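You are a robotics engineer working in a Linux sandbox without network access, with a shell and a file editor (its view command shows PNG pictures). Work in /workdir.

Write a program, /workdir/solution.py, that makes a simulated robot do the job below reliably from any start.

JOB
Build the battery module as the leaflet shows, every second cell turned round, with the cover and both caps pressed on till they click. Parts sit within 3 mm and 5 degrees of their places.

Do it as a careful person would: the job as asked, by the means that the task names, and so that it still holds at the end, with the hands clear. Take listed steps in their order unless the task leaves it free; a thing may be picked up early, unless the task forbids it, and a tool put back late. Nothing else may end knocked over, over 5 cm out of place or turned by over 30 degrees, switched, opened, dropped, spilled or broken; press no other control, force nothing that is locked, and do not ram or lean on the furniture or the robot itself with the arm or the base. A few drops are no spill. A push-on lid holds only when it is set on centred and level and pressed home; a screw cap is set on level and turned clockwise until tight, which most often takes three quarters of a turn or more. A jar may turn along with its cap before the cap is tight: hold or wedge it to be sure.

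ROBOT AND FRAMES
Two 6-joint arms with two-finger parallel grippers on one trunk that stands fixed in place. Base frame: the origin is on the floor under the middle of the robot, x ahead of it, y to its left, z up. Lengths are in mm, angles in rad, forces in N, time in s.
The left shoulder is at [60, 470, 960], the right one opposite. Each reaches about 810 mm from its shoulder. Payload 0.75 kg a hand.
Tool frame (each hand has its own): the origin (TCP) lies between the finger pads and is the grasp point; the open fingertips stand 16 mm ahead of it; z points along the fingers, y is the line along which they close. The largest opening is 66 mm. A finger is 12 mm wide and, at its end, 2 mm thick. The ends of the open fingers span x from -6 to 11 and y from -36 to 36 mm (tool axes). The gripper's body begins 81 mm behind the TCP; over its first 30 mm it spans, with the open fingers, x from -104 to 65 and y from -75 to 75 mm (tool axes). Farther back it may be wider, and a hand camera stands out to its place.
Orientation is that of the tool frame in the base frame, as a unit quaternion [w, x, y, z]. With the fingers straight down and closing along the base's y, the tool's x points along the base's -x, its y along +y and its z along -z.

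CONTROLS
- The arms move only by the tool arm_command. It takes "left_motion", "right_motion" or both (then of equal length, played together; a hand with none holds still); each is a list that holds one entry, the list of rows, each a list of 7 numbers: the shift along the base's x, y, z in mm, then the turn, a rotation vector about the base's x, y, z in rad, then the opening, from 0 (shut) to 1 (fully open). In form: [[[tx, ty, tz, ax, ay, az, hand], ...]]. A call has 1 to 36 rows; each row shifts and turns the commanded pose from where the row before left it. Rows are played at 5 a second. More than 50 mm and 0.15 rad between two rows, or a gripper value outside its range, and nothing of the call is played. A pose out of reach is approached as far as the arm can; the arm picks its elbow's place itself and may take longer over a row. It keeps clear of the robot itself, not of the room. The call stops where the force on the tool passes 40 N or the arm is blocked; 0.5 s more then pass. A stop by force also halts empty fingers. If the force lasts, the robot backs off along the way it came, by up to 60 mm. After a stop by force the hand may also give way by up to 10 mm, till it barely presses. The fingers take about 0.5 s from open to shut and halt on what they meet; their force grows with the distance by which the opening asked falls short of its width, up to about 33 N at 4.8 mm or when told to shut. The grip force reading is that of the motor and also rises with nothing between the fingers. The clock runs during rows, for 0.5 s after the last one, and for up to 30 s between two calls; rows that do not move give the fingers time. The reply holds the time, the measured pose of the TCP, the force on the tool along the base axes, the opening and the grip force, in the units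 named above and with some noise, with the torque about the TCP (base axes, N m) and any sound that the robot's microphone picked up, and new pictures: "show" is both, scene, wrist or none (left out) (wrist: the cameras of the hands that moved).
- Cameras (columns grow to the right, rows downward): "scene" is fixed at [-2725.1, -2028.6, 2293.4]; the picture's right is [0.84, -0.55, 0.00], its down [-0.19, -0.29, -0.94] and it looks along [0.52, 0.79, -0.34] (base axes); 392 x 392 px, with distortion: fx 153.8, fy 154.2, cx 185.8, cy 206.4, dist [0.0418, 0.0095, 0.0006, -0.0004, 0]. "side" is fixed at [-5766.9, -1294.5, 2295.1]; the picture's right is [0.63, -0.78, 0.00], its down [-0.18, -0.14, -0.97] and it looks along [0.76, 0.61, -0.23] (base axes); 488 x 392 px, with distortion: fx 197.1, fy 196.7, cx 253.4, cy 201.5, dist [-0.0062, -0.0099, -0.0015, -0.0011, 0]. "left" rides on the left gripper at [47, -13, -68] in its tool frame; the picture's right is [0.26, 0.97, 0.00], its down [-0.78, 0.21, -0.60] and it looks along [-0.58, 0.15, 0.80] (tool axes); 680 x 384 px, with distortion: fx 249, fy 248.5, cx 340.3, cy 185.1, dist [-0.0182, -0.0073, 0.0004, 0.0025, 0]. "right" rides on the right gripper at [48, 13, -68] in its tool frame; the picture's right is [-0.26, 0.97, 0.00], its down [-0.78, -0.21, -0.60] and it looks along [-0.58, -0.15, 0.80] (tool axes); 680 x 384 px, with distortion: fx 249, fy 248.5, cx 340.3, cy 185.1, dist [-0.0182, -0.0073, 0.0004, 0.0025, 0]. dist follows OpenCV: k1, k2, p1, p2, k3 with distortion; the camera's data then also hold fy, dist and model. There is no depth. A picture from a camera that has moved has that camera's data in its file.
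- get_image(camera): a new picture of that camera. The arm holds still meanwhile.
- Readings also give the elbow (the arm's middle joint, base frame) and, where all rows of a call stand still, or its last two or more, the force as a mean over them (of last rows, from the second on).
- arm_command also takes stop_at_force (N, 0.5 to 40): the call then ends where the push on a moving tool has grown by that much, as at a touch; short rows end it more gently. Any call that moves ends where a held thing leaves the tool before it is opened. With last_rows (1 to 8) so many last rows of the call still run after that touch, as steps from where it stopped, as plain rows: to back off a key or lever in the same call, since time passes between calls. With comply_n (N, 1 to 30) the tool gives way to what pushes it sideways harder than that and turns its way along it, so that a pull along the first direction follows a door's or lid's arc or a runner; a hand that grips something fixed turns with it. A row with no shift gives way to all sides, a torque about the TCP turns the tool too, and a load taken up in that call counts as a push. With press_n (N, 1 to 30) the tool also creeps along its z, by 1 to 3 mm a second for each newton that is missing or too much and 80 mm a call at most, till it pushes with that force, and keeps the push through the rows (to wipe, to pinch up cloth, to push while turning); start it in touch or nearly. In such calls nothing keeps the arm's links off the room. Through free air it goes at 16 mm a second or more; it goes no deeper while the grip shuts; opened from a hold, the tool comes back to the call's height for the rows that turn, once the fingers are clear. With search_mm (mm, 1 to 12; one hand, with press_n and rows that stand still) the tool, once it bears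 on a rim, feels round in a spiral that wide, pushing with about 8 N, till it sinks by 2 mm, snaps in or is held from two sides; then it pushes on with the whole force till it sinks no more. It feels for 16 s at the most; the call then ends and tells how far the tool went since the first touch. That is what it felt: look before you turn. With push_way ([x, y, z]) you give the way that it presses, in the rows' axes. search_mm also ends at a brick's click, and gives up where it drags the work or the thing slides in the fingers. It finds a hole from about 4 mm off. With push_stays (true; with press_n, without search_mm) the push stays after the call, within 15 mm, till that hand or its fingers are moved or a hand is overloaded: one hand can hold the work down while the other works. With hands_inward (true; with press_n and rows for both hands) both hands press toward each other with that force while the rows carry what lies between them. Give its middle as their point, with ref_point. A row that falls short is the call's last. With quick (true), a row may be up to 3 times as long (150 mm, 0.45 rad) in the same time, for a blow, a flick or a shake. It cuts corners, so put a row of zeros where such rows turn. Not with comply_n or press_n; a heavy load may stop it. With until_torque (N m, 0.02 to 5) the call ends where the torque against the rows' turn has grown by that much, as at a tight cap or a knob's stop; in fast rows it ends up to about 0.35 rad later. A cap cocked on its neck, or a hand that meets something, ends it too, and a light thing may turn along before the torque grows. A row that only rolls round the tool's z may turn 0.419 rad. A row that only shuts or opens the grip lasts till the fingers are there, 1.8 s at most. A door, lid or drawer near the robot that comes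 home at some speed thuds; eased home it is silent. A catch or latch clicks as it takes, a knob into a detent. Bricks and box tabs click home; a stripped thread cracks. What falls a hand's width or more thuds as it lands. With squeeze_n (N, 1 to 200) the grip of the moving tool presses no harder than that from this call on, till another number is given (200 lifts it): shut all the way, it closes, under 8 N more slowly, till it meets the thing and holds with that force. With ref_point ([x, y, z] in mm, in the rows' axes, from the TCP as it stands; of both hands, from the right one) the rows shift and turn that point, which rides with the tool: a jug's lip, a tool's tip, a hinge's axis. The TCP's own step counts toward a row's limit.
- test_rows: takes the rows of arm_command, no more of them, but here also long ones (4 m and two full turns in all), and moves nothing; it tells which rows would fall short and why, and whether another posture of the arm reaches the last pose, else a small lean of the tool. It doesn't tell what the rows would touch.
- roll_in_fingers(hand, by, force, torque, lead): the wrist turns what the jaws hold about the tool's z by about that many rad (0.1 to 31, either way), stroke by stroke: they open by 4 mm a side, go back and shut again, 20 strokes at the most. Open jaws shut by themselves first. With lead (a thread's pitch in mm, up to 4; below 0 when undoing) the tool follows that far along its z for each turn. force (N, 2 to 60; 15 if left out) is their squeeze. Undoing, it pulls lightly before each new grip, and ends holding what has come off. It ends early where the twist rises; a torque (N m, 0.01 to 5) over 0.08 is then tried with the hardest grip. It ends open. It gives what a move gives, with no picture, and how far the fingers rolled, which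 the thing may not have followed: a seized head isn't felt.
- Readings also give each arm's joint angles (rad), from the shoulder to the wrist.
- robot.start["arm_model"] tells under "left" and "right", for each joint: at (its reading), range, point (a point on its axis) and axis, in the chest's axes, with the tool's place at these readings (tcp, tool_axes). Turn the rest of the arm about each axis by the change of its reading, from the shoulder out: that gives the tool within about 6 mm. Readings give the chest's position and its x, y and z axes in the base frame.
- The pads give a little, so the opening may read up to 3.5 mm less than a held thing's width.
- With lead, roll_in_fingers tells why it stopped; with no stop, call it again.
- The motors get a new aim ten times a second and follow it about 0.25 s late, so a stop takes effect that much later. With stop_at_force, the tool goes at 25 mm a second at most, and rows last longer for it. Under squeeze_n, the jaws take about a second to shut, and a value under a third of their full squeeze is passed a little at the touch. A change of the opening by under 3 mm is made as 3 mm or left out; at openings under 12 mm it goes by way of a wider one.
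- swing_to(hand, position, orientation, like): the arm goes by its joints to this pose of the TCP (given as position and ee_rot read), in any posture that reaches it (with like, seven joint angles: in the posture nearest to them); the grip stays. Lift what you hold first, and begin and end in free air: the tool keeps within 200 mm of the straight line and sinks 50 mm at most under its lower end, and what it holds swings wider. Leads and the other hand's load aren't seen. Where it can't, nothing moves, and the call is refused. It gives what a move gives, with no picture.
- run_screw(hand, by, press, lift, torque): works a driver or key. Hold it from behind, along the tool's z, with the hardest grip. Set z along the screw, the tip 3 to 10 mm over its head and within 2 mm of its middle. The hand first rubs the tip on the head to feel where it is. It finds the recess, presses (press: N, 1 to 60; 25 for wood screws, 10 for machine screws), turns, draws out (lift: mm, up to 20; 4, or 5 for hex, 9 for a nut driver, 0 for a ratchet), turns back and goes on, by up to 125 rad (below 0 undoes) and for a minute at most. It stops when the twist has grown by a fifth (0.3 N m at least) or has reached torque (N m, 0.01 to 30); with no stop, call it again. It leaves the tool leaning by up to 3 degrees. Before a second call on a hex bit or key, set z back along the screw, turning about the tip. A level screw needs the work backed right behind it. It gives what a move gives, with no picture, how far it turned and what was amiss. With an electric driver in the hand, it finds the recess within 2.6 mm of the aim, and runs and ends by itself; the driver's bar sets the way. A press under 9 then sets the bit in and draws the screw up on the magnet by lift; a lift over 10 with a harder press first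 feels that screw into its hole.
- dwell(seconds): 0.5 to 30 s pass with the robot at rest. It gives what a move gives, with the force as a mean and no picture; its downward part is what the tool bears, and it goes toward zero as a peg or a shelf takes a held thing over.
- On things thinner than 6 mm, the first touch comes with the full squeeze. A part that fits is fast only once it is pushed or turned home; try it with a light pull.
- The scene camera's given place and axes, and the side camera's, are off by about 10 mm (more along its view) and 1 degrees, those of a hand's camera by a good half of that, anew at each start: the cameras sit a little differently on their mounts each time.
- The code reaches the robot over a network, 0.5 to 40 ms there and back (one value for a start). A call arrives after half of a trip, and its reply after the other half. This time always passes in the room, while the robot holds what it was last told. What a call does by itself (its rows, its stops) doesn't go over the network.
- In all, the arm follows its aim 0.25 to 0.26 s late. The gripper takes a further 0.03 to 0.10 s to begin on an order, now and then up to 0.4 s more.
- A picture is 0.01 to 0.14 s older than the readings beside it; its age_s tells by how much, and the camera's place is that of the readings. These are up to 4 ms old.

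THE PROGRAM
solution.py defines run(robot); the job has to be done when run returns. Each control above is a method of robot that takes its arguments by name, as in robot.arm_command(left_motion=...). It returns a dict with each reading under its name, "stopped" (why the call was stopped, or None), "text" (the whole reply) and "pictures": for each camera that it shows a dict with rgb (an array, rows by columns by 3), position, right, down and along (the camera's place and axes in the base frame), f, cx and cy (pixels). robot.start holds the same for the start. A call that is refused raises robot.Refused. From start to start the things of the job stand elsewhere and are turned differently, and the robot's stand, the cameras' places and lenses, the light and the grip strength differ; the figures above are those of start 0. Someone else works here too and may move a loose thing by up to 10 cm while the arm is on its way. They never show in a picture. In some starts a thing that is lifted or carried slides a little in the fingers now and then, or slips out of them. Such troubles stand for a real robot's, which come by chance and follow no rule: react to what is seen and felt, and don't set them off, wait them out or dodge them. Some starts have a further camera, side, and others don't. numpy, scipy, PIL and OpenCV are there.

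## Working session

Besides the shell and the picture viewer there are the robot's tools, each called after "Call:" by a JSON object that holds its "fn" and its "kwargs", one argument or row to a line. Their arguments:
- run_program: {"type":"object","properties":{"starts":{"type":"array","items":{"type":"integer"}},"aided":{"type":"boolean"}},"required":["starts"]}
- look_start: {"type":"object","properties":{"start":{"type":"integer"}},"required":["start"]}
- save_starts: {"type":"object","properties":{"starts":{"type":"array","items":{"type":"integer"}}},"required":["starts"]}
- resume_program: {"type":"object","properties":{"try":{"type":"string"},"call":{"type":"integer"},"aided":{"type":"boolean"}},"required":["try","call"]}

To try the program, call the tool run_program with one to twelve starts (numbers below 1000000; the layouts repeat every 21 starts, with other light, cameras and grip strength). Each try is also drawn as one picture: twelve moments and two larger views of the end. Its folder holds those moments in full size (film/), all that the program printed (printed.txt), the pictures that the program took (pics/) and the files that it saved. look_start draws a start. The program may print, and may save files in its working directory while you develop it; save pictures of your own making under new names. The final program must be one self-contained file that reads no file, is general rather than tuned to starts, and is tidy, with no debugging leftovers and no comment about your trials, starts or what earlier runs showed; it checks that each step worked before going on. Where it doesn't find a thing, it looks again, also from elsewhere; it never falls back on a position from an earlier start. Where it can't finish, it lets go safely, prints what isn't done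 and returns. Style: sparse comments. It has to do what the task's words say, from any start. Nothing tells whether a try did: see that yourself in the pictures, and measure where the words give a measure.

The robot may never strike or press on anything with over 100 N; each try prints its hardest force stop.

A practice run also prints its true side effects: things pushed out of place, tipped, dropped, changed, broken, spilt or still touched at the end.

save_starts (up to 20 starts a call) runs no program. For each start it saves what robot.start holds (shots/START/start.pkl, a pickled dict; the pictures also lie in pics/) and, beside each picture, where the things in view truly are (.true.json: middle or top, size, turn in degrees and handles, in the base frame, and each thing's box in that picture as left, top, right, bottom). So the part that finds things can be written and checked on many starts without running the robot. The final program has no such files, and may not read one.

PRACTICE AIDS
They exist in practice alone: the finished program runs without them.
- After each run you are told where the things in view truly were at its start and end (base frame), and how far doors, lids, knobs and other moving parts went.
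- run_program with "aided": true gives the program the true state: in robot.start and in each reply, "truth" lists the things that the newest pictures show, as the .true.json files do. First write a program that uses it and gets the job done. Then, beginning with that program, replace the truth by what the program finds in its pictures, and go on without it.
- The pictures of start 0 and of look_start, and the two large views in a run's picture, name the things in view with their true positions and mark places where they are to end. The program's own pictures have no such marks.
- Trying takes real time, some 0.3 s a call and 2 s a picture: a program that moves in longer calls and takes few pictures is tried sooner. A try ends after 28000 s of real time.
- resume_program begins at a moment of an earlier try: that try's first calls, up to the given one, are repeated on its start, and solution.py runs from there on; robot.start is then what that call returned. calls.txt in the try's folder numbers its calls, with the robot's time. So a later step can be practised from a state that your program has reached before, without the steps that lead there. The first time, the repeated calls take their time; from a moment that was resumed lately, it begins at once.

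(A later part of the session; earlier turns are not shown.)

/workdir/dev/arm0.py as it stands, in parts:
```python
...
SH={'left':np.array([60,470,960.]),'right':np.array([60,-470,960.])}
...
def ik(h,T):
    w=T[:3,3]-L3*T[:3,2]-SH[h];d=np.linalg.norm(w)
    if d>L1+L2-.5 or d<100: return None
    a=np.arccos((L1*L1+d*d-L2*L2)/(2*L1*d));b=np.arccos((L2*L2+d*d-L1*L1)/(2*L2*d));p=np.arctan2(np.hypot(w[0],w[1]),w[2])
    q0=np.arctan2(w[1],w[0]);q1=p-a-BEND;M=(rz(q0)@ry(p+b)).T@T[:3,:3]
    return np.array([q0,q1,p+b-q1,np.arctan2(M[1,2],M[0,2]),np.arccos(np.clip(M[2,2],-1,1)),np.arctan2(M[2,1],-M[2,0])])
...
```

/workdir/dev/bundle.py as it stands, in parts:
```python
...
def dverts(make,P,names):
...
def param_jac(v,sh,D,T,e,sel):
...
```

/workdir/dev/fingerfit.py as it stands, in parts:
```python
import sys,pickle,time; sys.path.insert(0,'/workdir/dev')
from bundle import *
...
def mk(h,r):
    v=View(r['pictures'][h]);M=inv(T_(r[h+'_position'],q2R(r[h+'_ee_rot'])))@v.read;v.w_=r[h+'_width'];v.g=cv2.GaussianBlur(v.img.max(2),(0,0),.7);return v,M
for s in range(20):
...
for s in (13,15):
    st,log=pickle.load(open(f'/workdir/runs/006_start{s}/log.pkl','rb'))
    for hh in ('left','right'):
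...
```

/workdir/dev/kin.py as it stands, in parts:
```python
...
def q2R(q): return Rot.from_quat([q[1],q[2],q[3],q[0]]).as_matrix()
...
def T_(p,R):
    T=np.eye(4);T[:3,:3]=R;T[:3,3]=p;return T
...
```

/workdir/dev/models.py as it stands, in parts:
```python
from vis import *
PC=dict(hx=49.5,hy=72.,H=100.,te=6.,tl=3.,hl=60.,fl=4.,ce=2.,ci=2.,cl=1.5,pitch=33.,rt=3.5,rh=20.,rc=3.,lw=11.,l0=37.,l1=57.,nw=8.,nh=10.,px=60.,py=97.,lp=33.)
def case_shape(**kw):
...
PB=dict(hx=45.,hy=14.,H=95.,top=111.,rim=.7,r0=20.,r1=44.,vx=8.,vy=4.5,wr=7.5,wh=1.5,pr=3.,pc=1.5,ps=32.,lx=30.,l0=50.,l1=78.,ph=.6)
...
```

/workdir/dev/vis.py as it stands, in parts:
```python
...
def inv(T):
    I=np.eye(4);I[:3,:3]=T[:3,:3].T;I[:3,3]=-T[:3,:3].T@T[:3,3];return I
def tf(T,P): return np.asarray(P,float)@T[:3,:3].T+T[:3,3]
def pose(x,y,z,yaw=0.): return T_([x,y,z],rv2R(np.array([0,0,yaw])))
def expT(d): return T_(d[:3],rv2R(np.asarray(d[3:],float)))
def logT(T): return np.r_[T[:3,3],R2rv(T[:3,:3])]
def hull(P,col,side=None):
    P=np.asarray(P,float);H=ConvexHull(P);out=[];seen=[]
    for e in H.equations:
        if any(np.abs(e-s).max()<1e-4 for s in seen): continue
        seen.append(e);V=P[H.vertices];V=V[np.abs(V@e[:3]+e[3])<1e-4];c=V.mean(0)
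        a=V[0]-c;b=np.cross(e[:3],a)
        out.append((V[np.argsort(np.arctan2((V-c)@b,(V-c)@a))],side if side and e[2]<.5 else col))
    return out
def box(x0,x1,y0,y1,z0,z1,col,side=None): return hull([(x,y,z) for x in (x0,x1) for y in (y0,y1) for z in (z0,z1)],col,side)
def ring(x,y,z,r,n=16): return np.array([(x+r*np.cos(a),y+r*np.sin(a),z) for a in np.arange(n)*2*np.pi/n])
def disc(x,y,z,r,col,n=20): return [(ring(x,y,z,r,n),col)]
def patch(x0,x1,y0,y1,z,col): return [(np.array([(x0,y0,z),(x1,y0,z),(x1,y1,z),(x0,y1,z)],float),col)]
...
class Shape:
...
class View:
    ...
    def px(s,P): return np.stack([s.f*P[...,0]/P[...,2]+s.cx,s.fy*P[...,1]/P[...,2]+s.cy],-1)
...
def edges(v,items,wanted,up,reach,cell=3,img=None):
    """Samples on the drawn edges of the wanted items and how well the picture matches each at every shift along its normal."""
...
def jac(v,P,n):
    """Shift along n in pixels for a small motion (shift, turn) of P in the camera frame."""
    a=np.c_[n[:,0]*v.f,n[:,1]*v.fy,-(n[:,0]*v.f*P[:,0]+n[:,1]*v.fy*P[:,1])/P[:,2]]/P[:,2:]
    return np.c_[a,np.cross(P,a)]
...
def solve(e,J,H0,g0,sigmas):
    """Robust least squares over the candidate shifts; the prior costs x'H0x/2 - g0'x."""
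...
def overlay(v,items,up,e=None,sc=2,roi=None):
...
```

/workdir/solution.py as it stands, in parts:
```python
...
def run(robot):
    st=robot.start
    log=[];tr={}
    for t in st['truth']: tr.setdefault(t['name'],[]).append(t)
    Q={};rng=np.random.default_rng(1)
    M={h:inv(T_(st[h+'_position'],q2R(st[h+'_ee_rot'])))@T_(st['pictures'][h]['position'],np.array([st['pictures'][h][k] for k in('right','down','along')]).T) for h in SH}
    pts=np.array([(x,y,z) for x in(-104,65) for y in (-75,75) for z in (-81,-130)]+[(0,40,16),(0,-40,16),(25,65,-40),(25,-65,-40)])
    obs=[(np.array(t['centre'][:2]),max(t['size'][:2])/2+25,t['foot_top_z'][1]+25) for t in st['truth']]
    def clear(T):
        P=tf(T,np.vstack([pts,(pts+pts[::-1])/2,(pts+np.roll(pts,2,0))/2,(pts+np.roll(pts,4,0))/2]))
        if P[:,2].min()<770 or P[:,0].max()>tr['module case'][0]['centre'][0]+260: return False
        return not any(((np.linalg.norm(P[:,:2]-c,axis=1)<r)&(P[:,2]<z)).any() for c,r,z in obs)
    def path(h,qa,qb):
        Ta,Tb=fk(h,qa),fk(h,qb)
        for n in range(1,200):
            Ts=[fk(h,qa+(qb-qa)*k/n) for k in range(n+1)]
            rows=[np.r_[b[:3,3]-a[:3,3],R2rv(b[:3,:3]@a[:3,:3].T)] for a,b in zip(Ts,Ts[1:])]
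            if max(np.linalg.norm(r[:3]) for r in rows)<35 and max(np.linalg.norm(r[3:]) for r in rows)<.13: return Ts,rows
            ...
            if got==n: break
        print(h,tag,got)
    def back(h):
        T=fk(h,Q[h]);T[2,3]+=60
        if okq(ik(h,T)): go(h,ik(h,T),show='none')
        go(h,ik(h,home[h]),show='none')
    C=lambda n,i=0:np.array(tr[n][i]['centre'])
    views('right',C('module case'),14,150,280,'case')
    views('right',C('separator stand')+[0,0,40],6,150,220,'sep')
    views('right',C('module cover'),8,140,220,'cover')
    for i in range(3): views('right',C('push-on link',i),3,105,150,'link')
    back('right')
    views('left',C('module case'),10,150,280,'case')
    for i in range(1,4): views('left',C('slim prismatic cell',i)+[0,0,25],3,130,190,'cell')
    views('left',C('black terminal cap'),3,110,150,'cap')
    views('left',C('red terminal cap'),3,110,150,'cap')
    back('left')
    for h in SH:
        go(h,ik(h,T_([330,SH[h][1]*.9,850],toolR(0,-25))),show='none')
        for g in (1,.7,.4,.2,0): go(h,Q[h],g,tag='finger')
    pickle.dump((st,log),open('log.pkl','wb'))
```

View /tmp/m.png

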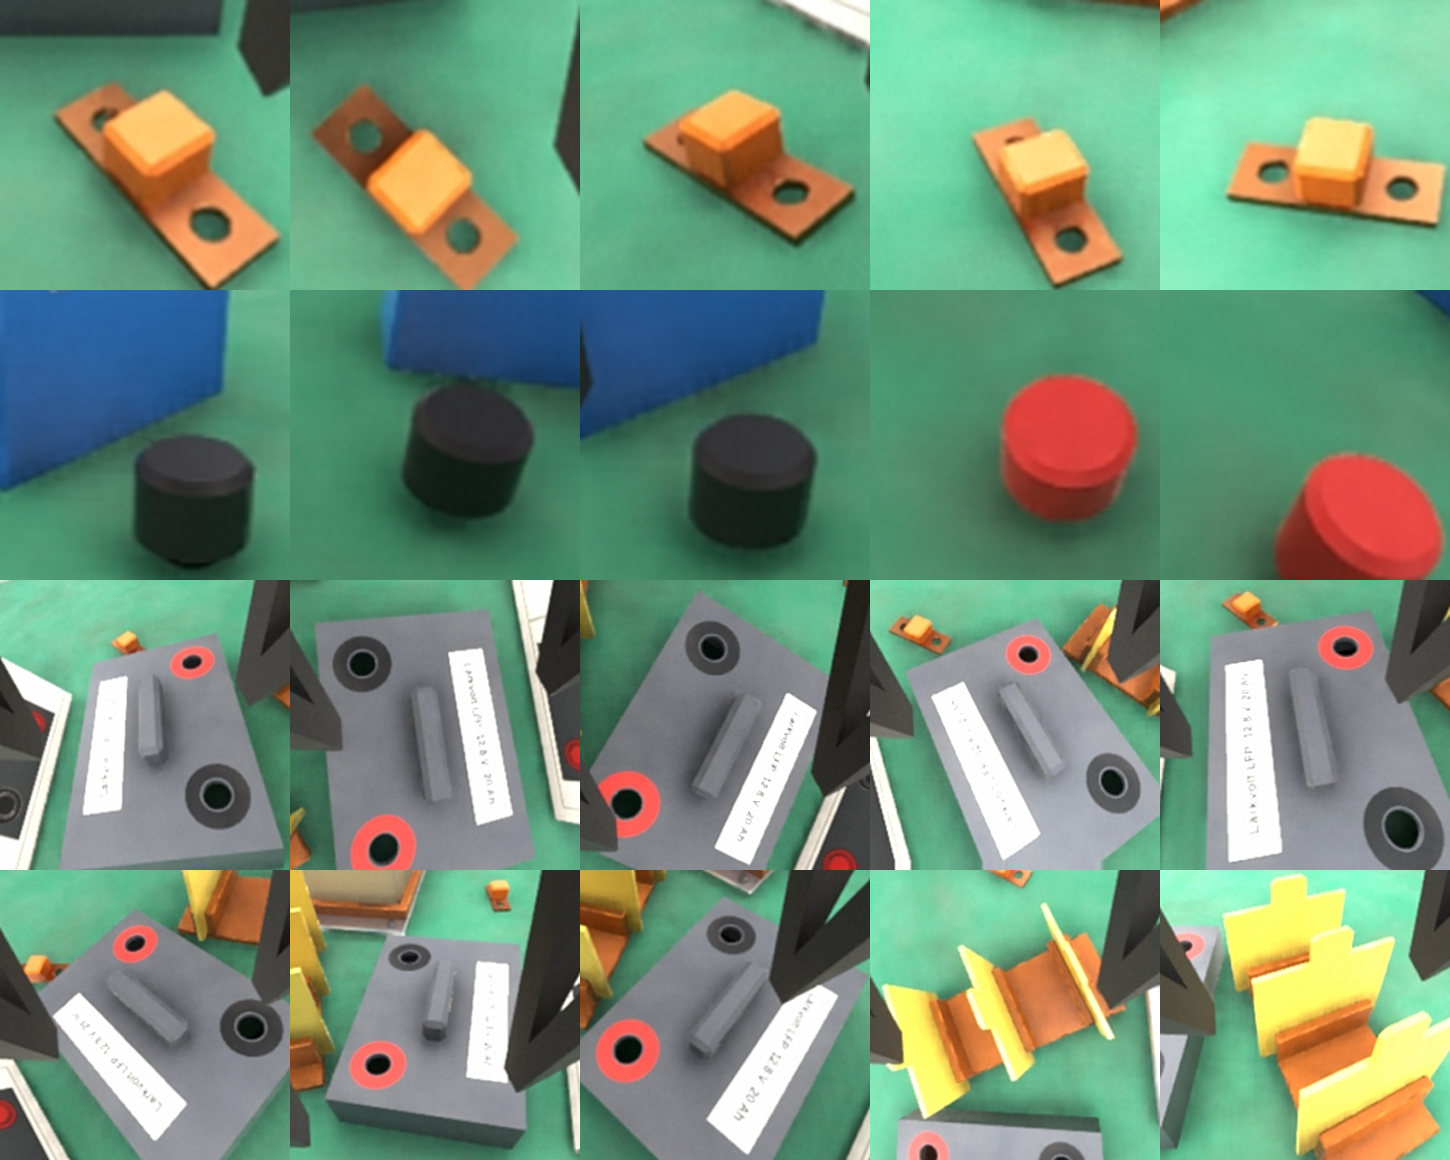

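```bash
cd /workdir; python3 - <<'EOF'
s=open('/workdir/dev/models.py').read()
i=s.index('PF=dict')
s=s[:i]+'''PL=dict(hx=26.,hy=9.,t=2.,hp=16.5,hr=4.,kx=7.5,ky=8.5,H=16.,c=2.)
def link_shape(**kw):
    p=type('P',(),{**PL,**kw})
    F=box(-p.hx,p.hx,-p.hy,p.hy,0,p.t,'copper')+disc(p.hp,0,p.t+.1,p.hr,'pit',12)+disc(-p.hp,0,p.t+.1,p.hr,'pit',12)
    F+=hull([(a*(p.kx-c),b*(p.ky-c),z) for a in(1,-1) for b in (1,-1) for c,z in ((0,p.t),(0,p.H-p.c),(p.c,p.H))],'orange')
    return Shape(F)
PK=dict(r=12.,H=22.,c=2.,s=6.,sr=5.5)
def cap_shape(col='red',**kw):
    p=type('P',(),{**PK,**kw})
    return Shape(hull(np.vstack([ring(0,0,p.s,p.r,20),ring(0,0,p.H-p.c,p.r,20),ring(0,0,p.H,p.r-p.c,20)]),col)+hull(np.vstack([ring(0,0,0,p.sr,10),ring(0,0,p.s,p.sr,10)]),col))
PV=dict(hx=53.5,hy=76.,H=35.,top=51.,gx=6.,gy=30.,gc=3.,px=-32.,py=49.5,rr=15.,hr=6.,l0=18.,l1=40.,ly=48.)
def cover_shape(**kw):
    p=type('P',(),{**PV,**kw})
    F=box(-p.hx,p.hx,-p.hy,p.hy,0,p.H,'cover')+patch(p.l0,p.l1,-p.ly,p.ly,p.H+.1,'white')
    F+=hull([(a*(p.gx-c),b*p.gy,z) for a in(1,-1) for b in (1,-1) for c,z in ((0,p.H),(0,p.top-p.gc),(p.gc,p.top))],'handle')
    for s,c in ((1,'ring'),(-1,'red')): F+=disc(p.px,s*p.py,p.H+.1,p.rr,c,24)+disc(p.px,s*p.py,p.H+.2,p.hr,'hole',16)
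    return Shape(F)
PS=dict(hx=44.5,t=1.5,H=78.,top=93.,tx=12.,c=3.)
def sep_shape(**kw):
    p=type('P',(),{**PS,**kw})
    return Shape(box(-p.hx,p.hx,-p.t,p.t,0,p.H,'yellow')+hull([(a*(p.tx-c),b*p.t,z) for a in(1,-1) for b in (1,-1) for c,z in ((0,p.H),(0,p.top-p.c),(p.c,p.top))],'yellow'))
PT=dict(hx=35.,hy=85.,t=6.,H=30.,w0=2.,w1=7.,wx=33.)
def stand_shape(**kw):
    p=type('P',(),{**PT,**kw})
    F=box(-p.hx,p.hx,-p.hy,p.hy,0,p.t,'nest')
    for k in (-60,0,60):
        for s in (1,-1): F+=box(-p.wx,p.wx,k+s*p.w0,k+s*p.w1,p.t,p.H,'nest')
    return Shape(F)
FINGER=np.array([[(8.87,2.27,16),(20.12,26.28,-40)],[(-.78,-.08,16),(8.87,-.08,16)],[(-29.29,7.83,-62),(-.78,-.12,16)]])
KNUCKLE=np.array([(x,y,z) for y in (5,28) for x,z in ((20,-38),(27,-44),(30,-52),(29,-62))]+[(-29,8,-62),(-29,20,-62)],float)
def samp(g,u): u=u.astype(np.float32);return cv2.remap(g,u[...,0],u[...,1],cv2.INTER_LINEAR,borderMode=cv2.BORDER_REPLICATE)
def fit_mount(v,M,width):
    """Where the camera truly sits on the hand, from the outline of the open fingers."""
    P,D=[],[]
    for s in (1,-1):
        for (a,b),t in zip(FINGER,(np.linspace(.04,.7,16),np.linspace(.25,.75,5),np.linspace(.3,.95,16))):
            P.append((a+(b-a)*t[:,None]+[0,width/2,0])*[1,s,1]);D.append(np.tile((b-a)*[s,1,s]*1e-3,(len(t),1)))
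    P,D=np.vstack(P),np.vstack(D);g=cv2.GaussianBlur(v.img.max(2),(0,0),.7)
    def outline(x):
        T=inv(M@expT(x));C=tf(T,P);u=v.px(C);t=v.px(tf(T,P+D))-u
        return C,u,t[:,::-1]*[1,-1]/np.linalg.norm(t,axis=1)[:,None]
    C,u,n=outline(np.zeros(6));G=np.mgrid[-13:14,-13:14,-22:23:2].reshape(3,-1).T.astype(float);U=v.px(C-G[:,None])
    score=np.clip(np.log((samp(g,U+3*n)+10)/(samp(g,U-3*n)+10)),-.1,.6).mean(1)
    x=np.r_[G[score.argmax()],0,0,0];H0=np.diag(np.array([4,4,6,.009,.009,.009])**-2.)
    for L in (8,5,3,3,3):
        C,u,n=outline(x);s=np.arange(-L,L+.1,.5);d=np.diff(samp(g,u[:,None]+s[:,None]*n[:,None]),axis=1)
        k=d[:,1:-1].argmax(1)+1;i=np.arange(len(k))
        r=s[k]+.25+.5*np.clip(.5*(d[i,k-1]-d[i,k+1])/np.minimum(d[i,k-1]-2*d[i,k]+d[i,k+1],-1e-6),-.5,.5)
        J=-jac(v,C,n);dx=np.zeros(6);ok=(d[i,k]>4)&(u[:,0]>3)&(u[:,0]<v.w-4)&(u[:,1]<v.h-4)
        for sg in (L/2,L/4,.5):
            w=4*ok/(1+((r-J@dx)/sg)**2);dx=np.linalg.solve(J.T@(J*w[:,None])+H0,J.T@(w*r)-H0@x)
        x+=dx
    return M@expT(x),float(((np.abs(r-J@dx)<.8)&ok).mean())
def mask_fingers(v,M,width):
    m=np.zeros((v.h,v.w),np.uint8)
    for s in (1,-1):
        for P in (np.vstack([FINGER.reshape(-1,3),[(8.87,0,16),(20,5,-40)]]),KNUCKLE):
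            C=tf(inv(M),(P+[0,width/2,0])*[1,s,1]);C[:,2]=np.maximum(C[:,2],5)
            cv2.fillConvexPoly(m,cv2.convexHull(np.rint(v.px(C)).astype(np.int32)),1)
    v.free&=cv2.dilate(m,np.ones((5,5),np.uint8))==0
'''
s=s.replace("PC=dict(","COL.update(pit=(35,60,45),ring=(55,55,60))\nPC=dict(")
open('/workdir/dev/models.py','w').write(s)
EOF
cat > dev/ba.py <<'EOF'
import sys,pickle,time,os; sys.path.insert(0,'/workdir/dev')
from bundle import *
from arm0 import *
from PIL import Image
import functools
MAKE=dict(case=(case_shape,PC),cell=(cell_shape,PB),link=(link_shape,PL),red=(functools.partial(cap_shape,'red'),PK),black=(functools.partial(cap_shape,'black'),PK),cover=(cover_shape,PV),sep=(sep_shape,PS),stand=(stand_shape,PT))
KIND={'module case':'case','slim prismatic cell':'cell','push-on link':'link','red terminal cap':'red','black terminal cap':'black','module cover':'cover','cell separator':'sep','separator stand':'stand'}
def tpose(t,cs=90):
    k=KIND[t['name']];return k,pose(t['centre'][0],t['centre'][1],t['foot_top_z'][0],np.radians(t['yaw']+(0 if k=='link' else cs if k=='cell' else 90)))
def load(path):
    st,log=pickle.load(open(path,'rb'));M={};M0={}
    for h in SH:
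        v=View(st['pictures'][h]);M0[h]=inv(T_(st[h+'_position'],q2R(st[h+'_ee_rot'])))@v.read;M[h],s=fit_mount(v,M0[h],st[h+'_width']);print(h,s,logT(inv(M0[h])@M[h]))
    V=[]
    for h,q,r,tag,qp in log:
        if tag=='finger': continue
        v=View(r['pictures'][h]);mask_fingers(v,M[h],r[h+'_width']);v.hand=h;v.tag=tag;v.tool=v.read@inv(M0[h]);v.q=ik(h,v.tool);v.qc=q;v.qp=qp;v.M=M[h]
        v.T=v.tool@M[h];v.truth=[t for t in r['truth'] if t['name'] in KIND];V.append(v)
    return st,V
def fitcam(v,items,reaches,sig=(15,15,15,.06,.06,.06)):
    H0=np.diag(np.array(sig)**-2.);T0=v.T.copy()
    for reach in reaches:
        it=[(s,inv(v.T)@T) for s,T in items];e=edges(v,it,list(range(len(it))),v.T[2,:3],reach)
        x,H,w,d,hit=solve(e,-jac(v,e['P'],e['n']),H0,-H0@logT(inv(T0)@v.T),np.geomspace(reach*.7,max(.6,reach/8),10));v.T=v.T@expT(x)
    return hit.mean(),e,hit
if __name__=='__main__':
    SHP={k:m(**p) for k,(m,p) in MAKE.items()}
    for s in (13,15):
        st,V=load(f'/workdir/runs/006_start{s}/log.pkl')
        for v in V:
            best=None;T0=v.T.copy()
            items=[(SHP[k],T) for k,T in (tpose(t,int(sys.argv[1])) for t in v.truth)]
            v.score,e,hit=fitcam(v,items,(30,20,12,6,3))
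        print(s,np.array([v.score for v in V]))
        pickle.dump([(v.T,v.score) for v in V],open(f'/tmp/cam{s}.pkl','wb'))
        for h in SH:
            L=[v for v in V if v.hand==h and v.score>.5];E=np.array([logT(inv(v.tool)@v.T@inv(v.M)) for v in L])*[1,1,1,57,57,57];print(h,len(L),np.median(E,0),E.std(0))
    ims=[overlay(v,[(SHP[k],inv(v.T)@T) for k,T in (tpose(t,int(sys.argv[1])) for t in v.truth)],v.T[2,:3],sc=1) for v in (V[3],V[15],V[40],V[49])]
    Image.fromarray(np.vstack([np.hstack(ims[:2]),np.hstack(ims[2:])])).save('/tmp/m.png')
EOF
time python3 dev/ba.py 90
```

```text
left 0.9864864864864865 [-0.21  3.09 -4.88 -0.    0.    0.02]
right 0.9324324324324325 [-1.26  3.59 -2.21 -0.    0.    0.01]
13 [0.57 0.47 0.75 0.59 0.6  0.52 0.57 0.63 0.56 0.57 0.62 0.59 0.7  0.69 0.53 0.61 0.65 0.49 0.52 0.56 0.47 0.37 0.39 0.38 0.35 0.56 0.42 0.43 0.46 0.39 0.47 0.66 0.58 0.67 0.54 0.62 0.53 0.62 0.53
 0.57 0.09 0.53 0.57 0.65 0.58 0.55 0.51 0.51 0.57 0.63 0.52 0.65 0.62 0.64 0.55 0.57 0.55 0.76 0.25 0.27]
left 22 [-1.15  5.12  0.57  1.41  1.58 -6.43] [4.56 5.88 4.8  2.39 2.25 1.09]
right 23 [-3.68 -0.68 -0.24  1.31  0.52 -3.17] [2.95 4.31 4.05 2.22 2.44 1.07]
left 0.9864864864864865 [ 3.98  2.75  5.38 -0.01  0.01 -0.  ]
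right 0.972972972972973 [-0.92  4.23 -1.56  0.   -0.   -0.01]
15 [0.59 0.57 0.6  0.67 0.65 0.6  0.64 0.62 0.72 0.56 0.6  0.68 0.67 0.54 0.63 0.52 0.54 0.59 0.45 0.57 0.6  0.5  0.52 0.4  0.47 0.41 0.35 0.48 0.88 0.8  0.72 0.54 0.52 0.53 0.77 0.48 0.42 0.56 0.59
 0.52 0.69 0.52 0.6  0.44 0.48 0.44 0.55 0.57 0.52 0.61 0.63 0.5  0.63 0.66 0.57 0.61 0.45 0.62 0.63 0.75 0.88 0.6 ]
left 20 [ 0.69 -0.19  0.17  0.31 -0.11  3.68] [2.3  2.75 2.39 0.73 0.65 0.29]
right 29 [ 0.05  0.6  -0.17 -0.27 -0.69  0.36] [2.28 2.34 2.09 1.16 1.07 0.51]
real	0m34.616s
user	0m33.411s
sys	0m1.030s
```

View /tmp/m.png

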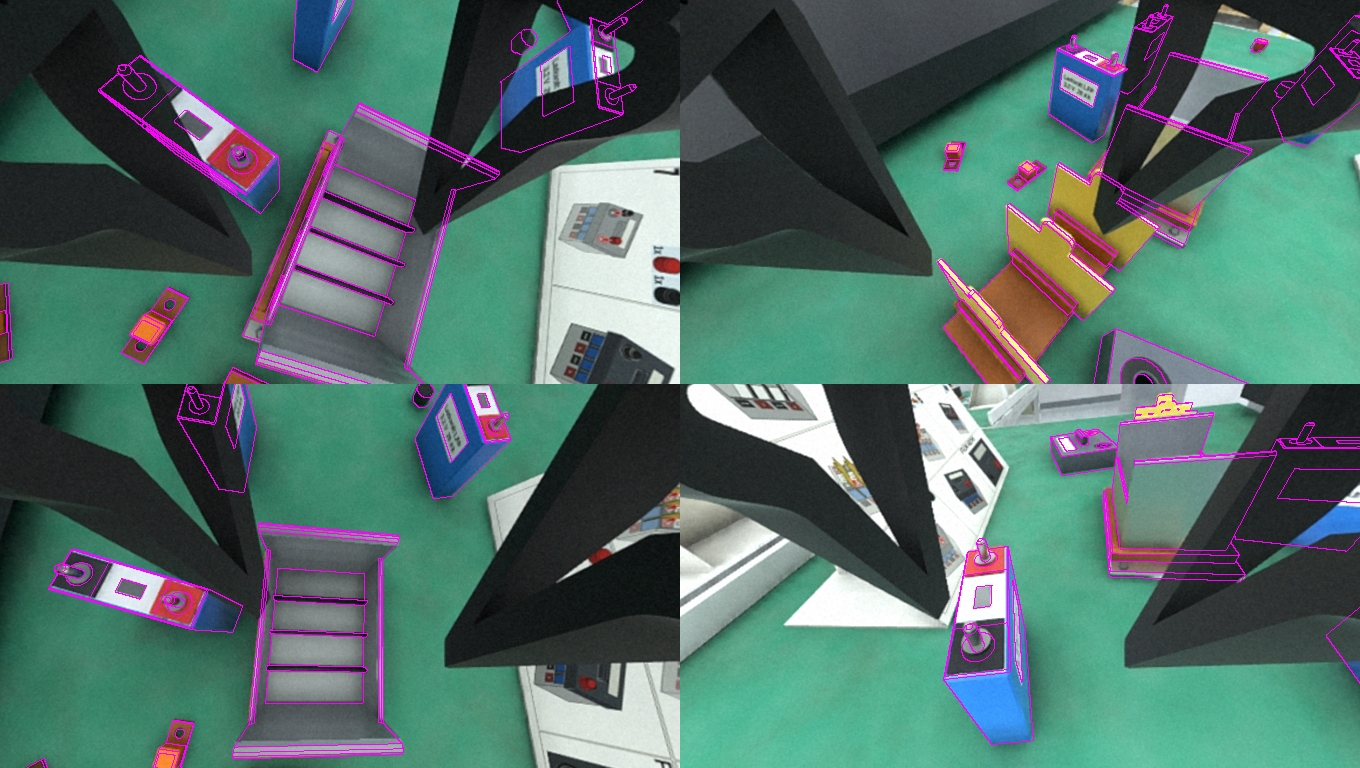

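```bash
cd /workdir; cat > dev/ba2.py <<'EOF'
from ba import *
FREE=dict(case='te tl hl fl ce ci cl pitch rt rh rc lw l0 l1 nw nh px py lp'.split(),cell='H rim r0 r1 vx vy wr wh pr ps lx l0 l1 ph'.split(),link='t hp hr kx ky c'.split(),
 red='c s'.split(),cover='H gx gy gc px py rr hr l0 l1 ly'.split(),sep='H tx c t'.split(),stand='t w0 w1 wx'.split())
if os.path.exists('/tmp/par.pkl'):
    for k,p in pickle.load(open('/tmp/par.pkl','rb')).items(): MAKE[k][1].update({a:b for a,b in p.items() if a in MAKE[k][1]})
exec(sys.argv[2] if len(sys.argv)>2 else '')
VV=[];OBJ={}
for s in (13,15):
    st,V=load(f'/workdir/runs/006_start{s}/log.pkl')
    for v,(T,sc) in zip(V,pickle.load(open(f'/tmp/cam{s}.pkl','rb'))):
        v.T=T;v.score=sc;v.s=s;v.objs=[]
        for t in v.truth:
            key=(s,t['name'],tuple(t['centre']));k,P=tpose(t);OBJ.setdefault(key,[k,P,np.zeros(6)]);v.objs.append(key)
    VV+=V
pi={};n=0
for k,f in FREE.items(): pi[k]=np.arange(n,n+len(f));n+=len(f)
pi['black']=pi['red'];FREE['black']=FREE['red'];NP=n
oi={}
for key in OBJ: oi[key]=np.arange(n,n+6);n+=6
for reach in eval(sys.argv[1]):
    SD={k:dverts(m,p,FREE[k]) for k,(m,p) in MAKE.items()}
    A=np.zeros((n,n));b=np.zeros(n);A[np.arange(NP),np.arange(NP)]=1/1.**2;back=[]
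    for key,(k,P,x) in OBJ.items():
        h0=np.array([.3,.3,.02,1e-4,1e-4,.005] if k!='case' else [.2,.2,.02,1e-4,1e-4,1e-4])**-2.*10
        if k=='sep': h0[3]=.01**-2
        A[oi[key],oi[key]]+=h0;b[oi[key]]-=h0*x
    for v in VV:
        if v.score<.3: continue
        it=[(SD[OBJ[k][0]][0],inv(v.T)@OBJ[k][1]@expT(OBJ[k][2])) for k in v.objs]
        e=edges(v,it,list(range(len(it))),v.T[2,:3],reach);Jc=jac(v,e['P'],e['n']);H0=np.diag(np.array([5,5,5,.03,.03,.03])**-2.)
        x,H,w,d,hit=solve(e,-Jc,H0,np.zeros(6),np.geomspace(reach*.7,max(.7,reach/3),5));v.T=v.T@expT(x);r=d+Jc@x;v.score=hit.mean()
        G=np.zeros((len(r),n))
        for j,key in enumerate(v.objs):
            sel=e['own']==j
            if sel.any():
                k=OBJ[key][0];G[np.ix_(sel,oi[key])]=Jc[sel]@adj(it[j][1]);G[np.ix_(sel,pi[k])]=param_jac(v,*SD[k],it[j][1],e,sel)
        B=-Jc.T@(G*w[:,None]);Hi=np.linalg.inv(H+H0);A+=G.T@(G*w[:,None])-B.T@Hi@B;b+=G.T@(w*r);back.append((v,Hi@B))
    dx=np.linalg.solve(A,b)
    for v,K in back: v.T=v.T@expT(-K@dx)
    for k in FREE:
        if k!='black':
            for nm,d in zip(FREE[k],dx[pi[k]]): MAKE[k][1][nm]+=float(np.clip(d,-2,2))
    PC['cl']=np.clip(PC['cl'],.2,PC['tl']-.3);PC['ci']=np.clip(PC['ci'],.2,PC['te']-PC['ce']-.3);PB['ph']=max(PB['ph'],.1);PB['wh']=max(PB['wh'],PB['ph']+.2)
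    for key in OBJ: OBJ[key][2]+=dx[oi[key]]
    print(reach,np.mean([v.score for v in VV]).round(3),end='; ')
print()
for k in FREE: print(k,{a:round(MAKE[k][1][a],2) for a in FREE[k]})
pickle.dump({k:p for k,(m,p) in MAKE.items()},open('/tmp/par.pkl','wb'))
for s in (13,15): pickle.dump([(v.T,v.score) for v in VV if v.s==s],open(f'/tmp/cam{s}.pkl','wb'))
pickle.dump(OBJ,open('/tmp/obj.pkl','wb'))
ims=[]
for kind,hw,cnt in (('case',110,3),('cell',90,2),('cover',110,1),('link',45,1),('red',45,1),('sep',90,1)):
    c=[]
    for v in VV:
        for k in v.objs:
            if OBJ[k][0]==kind and v.score>.4:
                P=tf(inv(v.T),k[2]);u=v.px(P)
                if P[2]>0 and abs(u[0]-340)<70 and 60<u[1]<220: c.append((P[2],len(c),v,u))
    for _,_,v,u in sorted(c)[:cnt*2:2]:
        it=[(SD[OBJ[k][0]][0],inv(v.T)@OBJ[k][1]@expT(OBJ[k][2])) for k in v.objs];sc=int(round(225/hw));x0=int(680-u[0]-225/sc);y0=int(np.clip(384-u[1]-225/sc,0,384-450//sc-1))
        ims.append(overlay(v,it,v.T[2,:3],sc=sc,roi=(x0,y0,x0+450//sc+1,y0+450//sc+1))[:450,:450])
Image.fromarray(np.vstack([np.hstack(ims[i:i+3]) for i in (0,3,6)])).save('/tmp/m.png')
EOF
rm -f /tmp/par.pkl; cd dev; time python3 ba2.py "(7,7,7,6,6,5,4,4,3,3)"
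```

```text
left 0.9864864864864865 [-0.21  3.09 -4.88 -0.    0.    0.02]
right 0.9324324324324325 [-1.26  3.59 -2.21 -0.    0.    0.01]
left 0.9864864864864865 [ 3.98  2.75  5.38 -0.01  0.01 -0.  ]
right 0.972972972972973 [-0.92  4.23 -1.56  0.   -0.   -0.01]
7 0.518; 7 0.687; 7 0.756; 6 0.762; 6 0.767; 5 0.77; 4 0.775; 4 0.775; 3 0.775; 3 0.775; 
case {'te': 8.14, 'tl': 2.0, 'hl': 61.02, 'fl': 0.77, 'ce': 1.56, 'ci': np.float64(2.56), 'cl': np.float64(1.66), 'pitch': 33.33, 'rt': 2.33, 'rh': 23.19, 'rc': -0.18, 'lw': 11.98, 'l0': 33.58, 'l1': 56.19, 'nw': 9.62, 'nh': 10.25, 'px': 58.55, 'py': 100.39, 'lp': 33.07}
cell {'H': 92.75, 'rim': 1.44, 'r0': 16.89, 'r1': 43.46, 'vx': 8.01, 'vy': 4.44, 'wr': 6.61, 'wh': 6.34, 'pr': 3.16, 'ps': 30.1, 'lx': 30.36, 'l0': 46.34, 'l1': 77.11, 'ph': 2.72}
link {'t': 3.16, 'hp': 16.51, 'hr': 4.13, 'kx': 8.11, 'ky': 9.15, 'c': 1.3}
red {'c': 2.21, 's': 5.22}
cover {'H': 33.18, 'gx': 6.93, 'gy': 28.13, 'gc': 2.89, 'px': -29.87, 'py': 49.46, 'rr': 16.52, 'hr': 7.15, 'l0': 21.73, 'l1': 44.46, 'ly': 50.28}
sep {'H': 74.3, 'tx': 12.13, 'c': 2.69, 't': 1.69}
stand {'t': 5.74, 'w0': 2.01, 'w1': 9.21, 'wx': 34.66}
black {'c': 2.21, 's': 5.22}
real	1m36.725s
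user	2m54.089s
sys	0m1.127s
```

View /tmp/m.png

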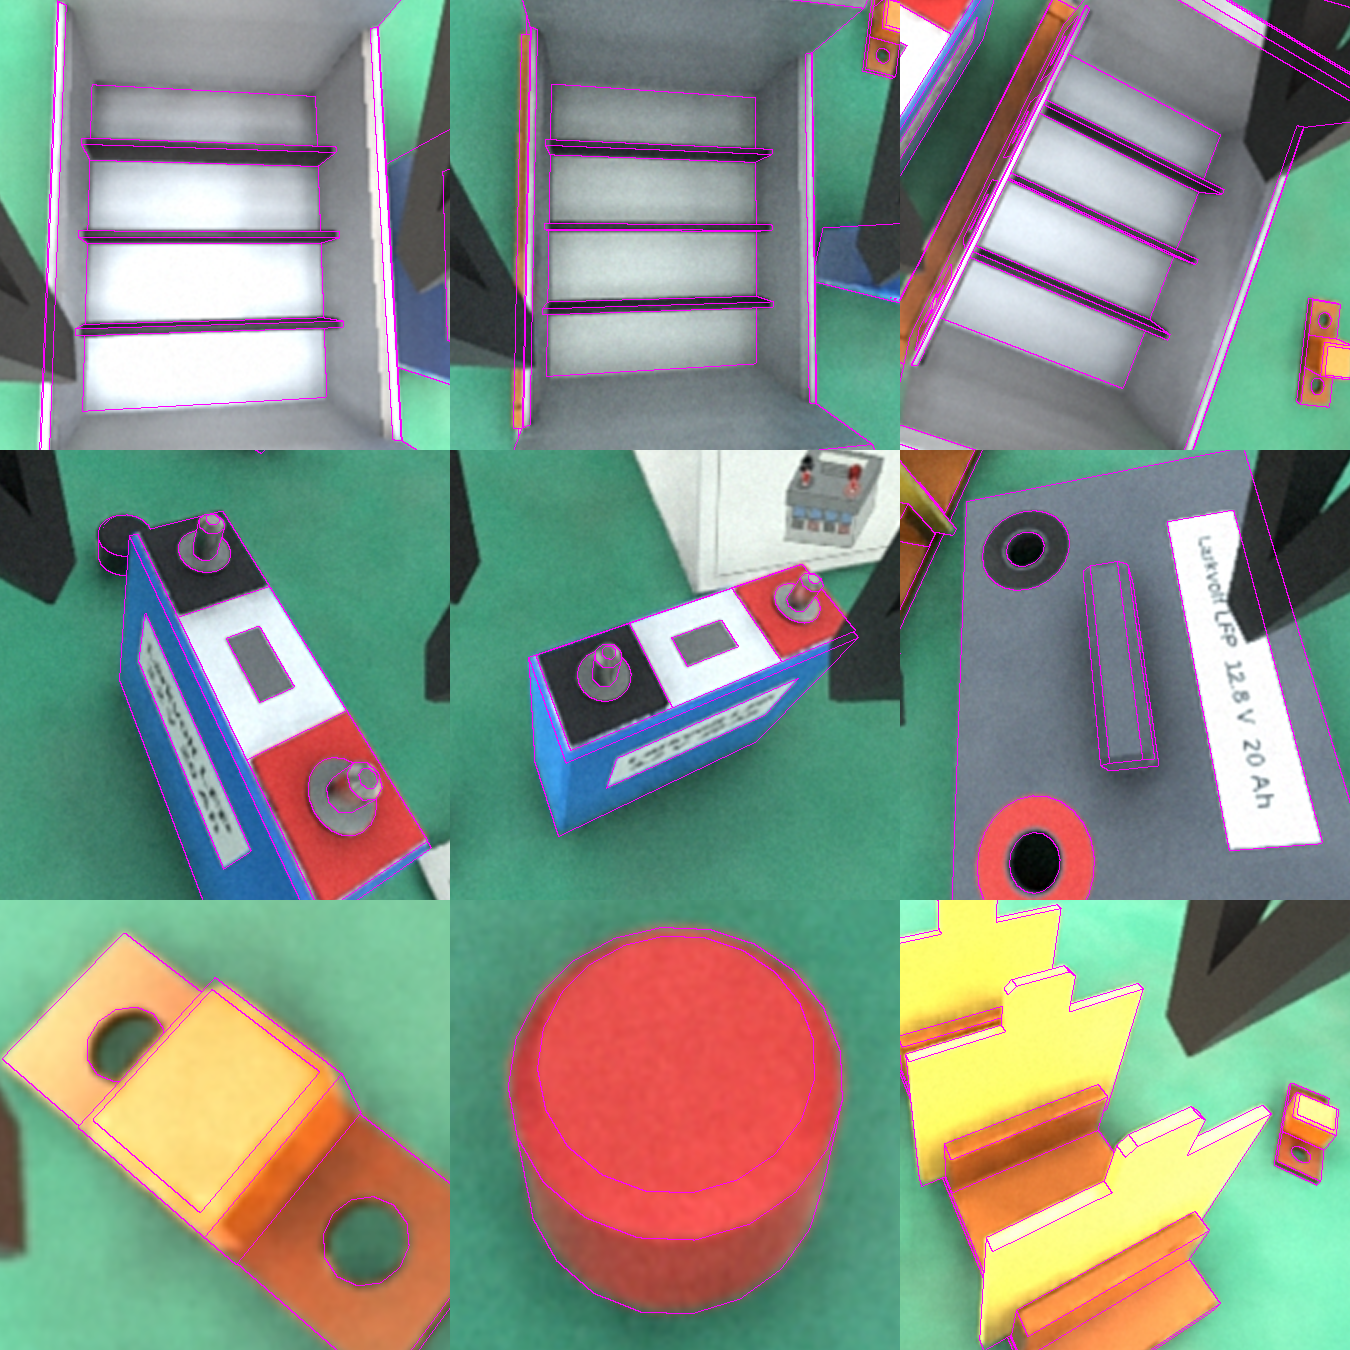

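```bash
cd /workdir && ls -la . dev runs && wc -l dev/*.py solution.py
```

```text
.:
total 36
drwxr-xr-x  7 agent agent 4096 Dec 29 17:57 .
drwxr-xr-x 22 root  root  4096 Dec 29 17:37 ..
drwxr-xr-x  3 agent agent 4096 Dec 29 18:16 dev
drwxr-xr-x  2 agent agent 4096 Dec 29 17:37 pics
drwxr-xr-x  8 agent agent 4096 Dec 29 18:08 runs
drwxr-xr-x 22 agent agent 4096 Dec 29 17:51 shots
-rw-r--r--  1 agent agent 3652 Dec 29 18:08 solution.py
drwxr-xr-x  3 agent agent 4096 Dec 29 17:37 start0

dev:
total 64
drwxr-xr-x 3 agent agent 4096 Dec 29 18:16 .
drwxr-xr-x 7 agent agent 4096 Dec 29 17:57 ..
drwxr-xr-x 2 agent agent 4096 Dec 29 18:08 __pycache__
-rw-r--r-- 1 agent agent 1456 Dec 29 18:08 arm0.py
-rw-r--r-- 1 agent agent 2629 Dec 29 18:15 ba.py
-rw-r--r-- 1 agent agent 3722 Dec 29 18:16 ba2.py
-rw-r--r-- 1 agent agent 1481 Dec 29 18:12 bundle.py
-rw-r--r-- 1 agent agent  617 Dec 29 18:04 crop.py
-rw-r--r-- 1 agent agent 3478 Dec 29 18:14 fingerfit.py
-rw-r--r-- 1 agent agent 1805 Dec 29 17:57 kin.py
-rw-r--r-- 1 agent agent 6055 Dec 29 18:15 models.py
-rw-r--r-- 1 agent agent  641 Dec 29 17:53 mont.py
-rw-r--r-- 1 agent agent 9411 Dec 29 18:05 vis.py

runs:
total 32
drwxr-xr-x 8 agent agent 4096 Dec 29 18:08 .
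drwxr-xr-x 7 agent agent 4096 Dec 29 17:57 ..
drwxr-xr-x 4 agent agent 4096 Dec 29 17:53 002_start1
drwxr-xr-x 4 agent agent 4096 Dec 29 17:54 003_start7
drwxr-xr-x 4 agent agent 4096 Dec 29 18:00 004_start1
drwxr-xr-x 4 agent agent 4096 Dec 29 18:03 005_start6
drwxr-xr-x 4 agent agent 4096 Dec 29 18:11 006_start13
drwxr-xr-x 4 agent agent 4096 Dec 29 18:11 006_start15
   23 dev/arm0.py
   39 dev/ba.py
   62 dev/ba2.py
   28 dev/bundle.py
   11 dev/crop.py
   60 dev/fingerfit.py
   40 dev/kin.py
   92 dev/models.py
   16 dev/mont.py
  151 dev/vis.py
   66 solution.py
  588 total
```

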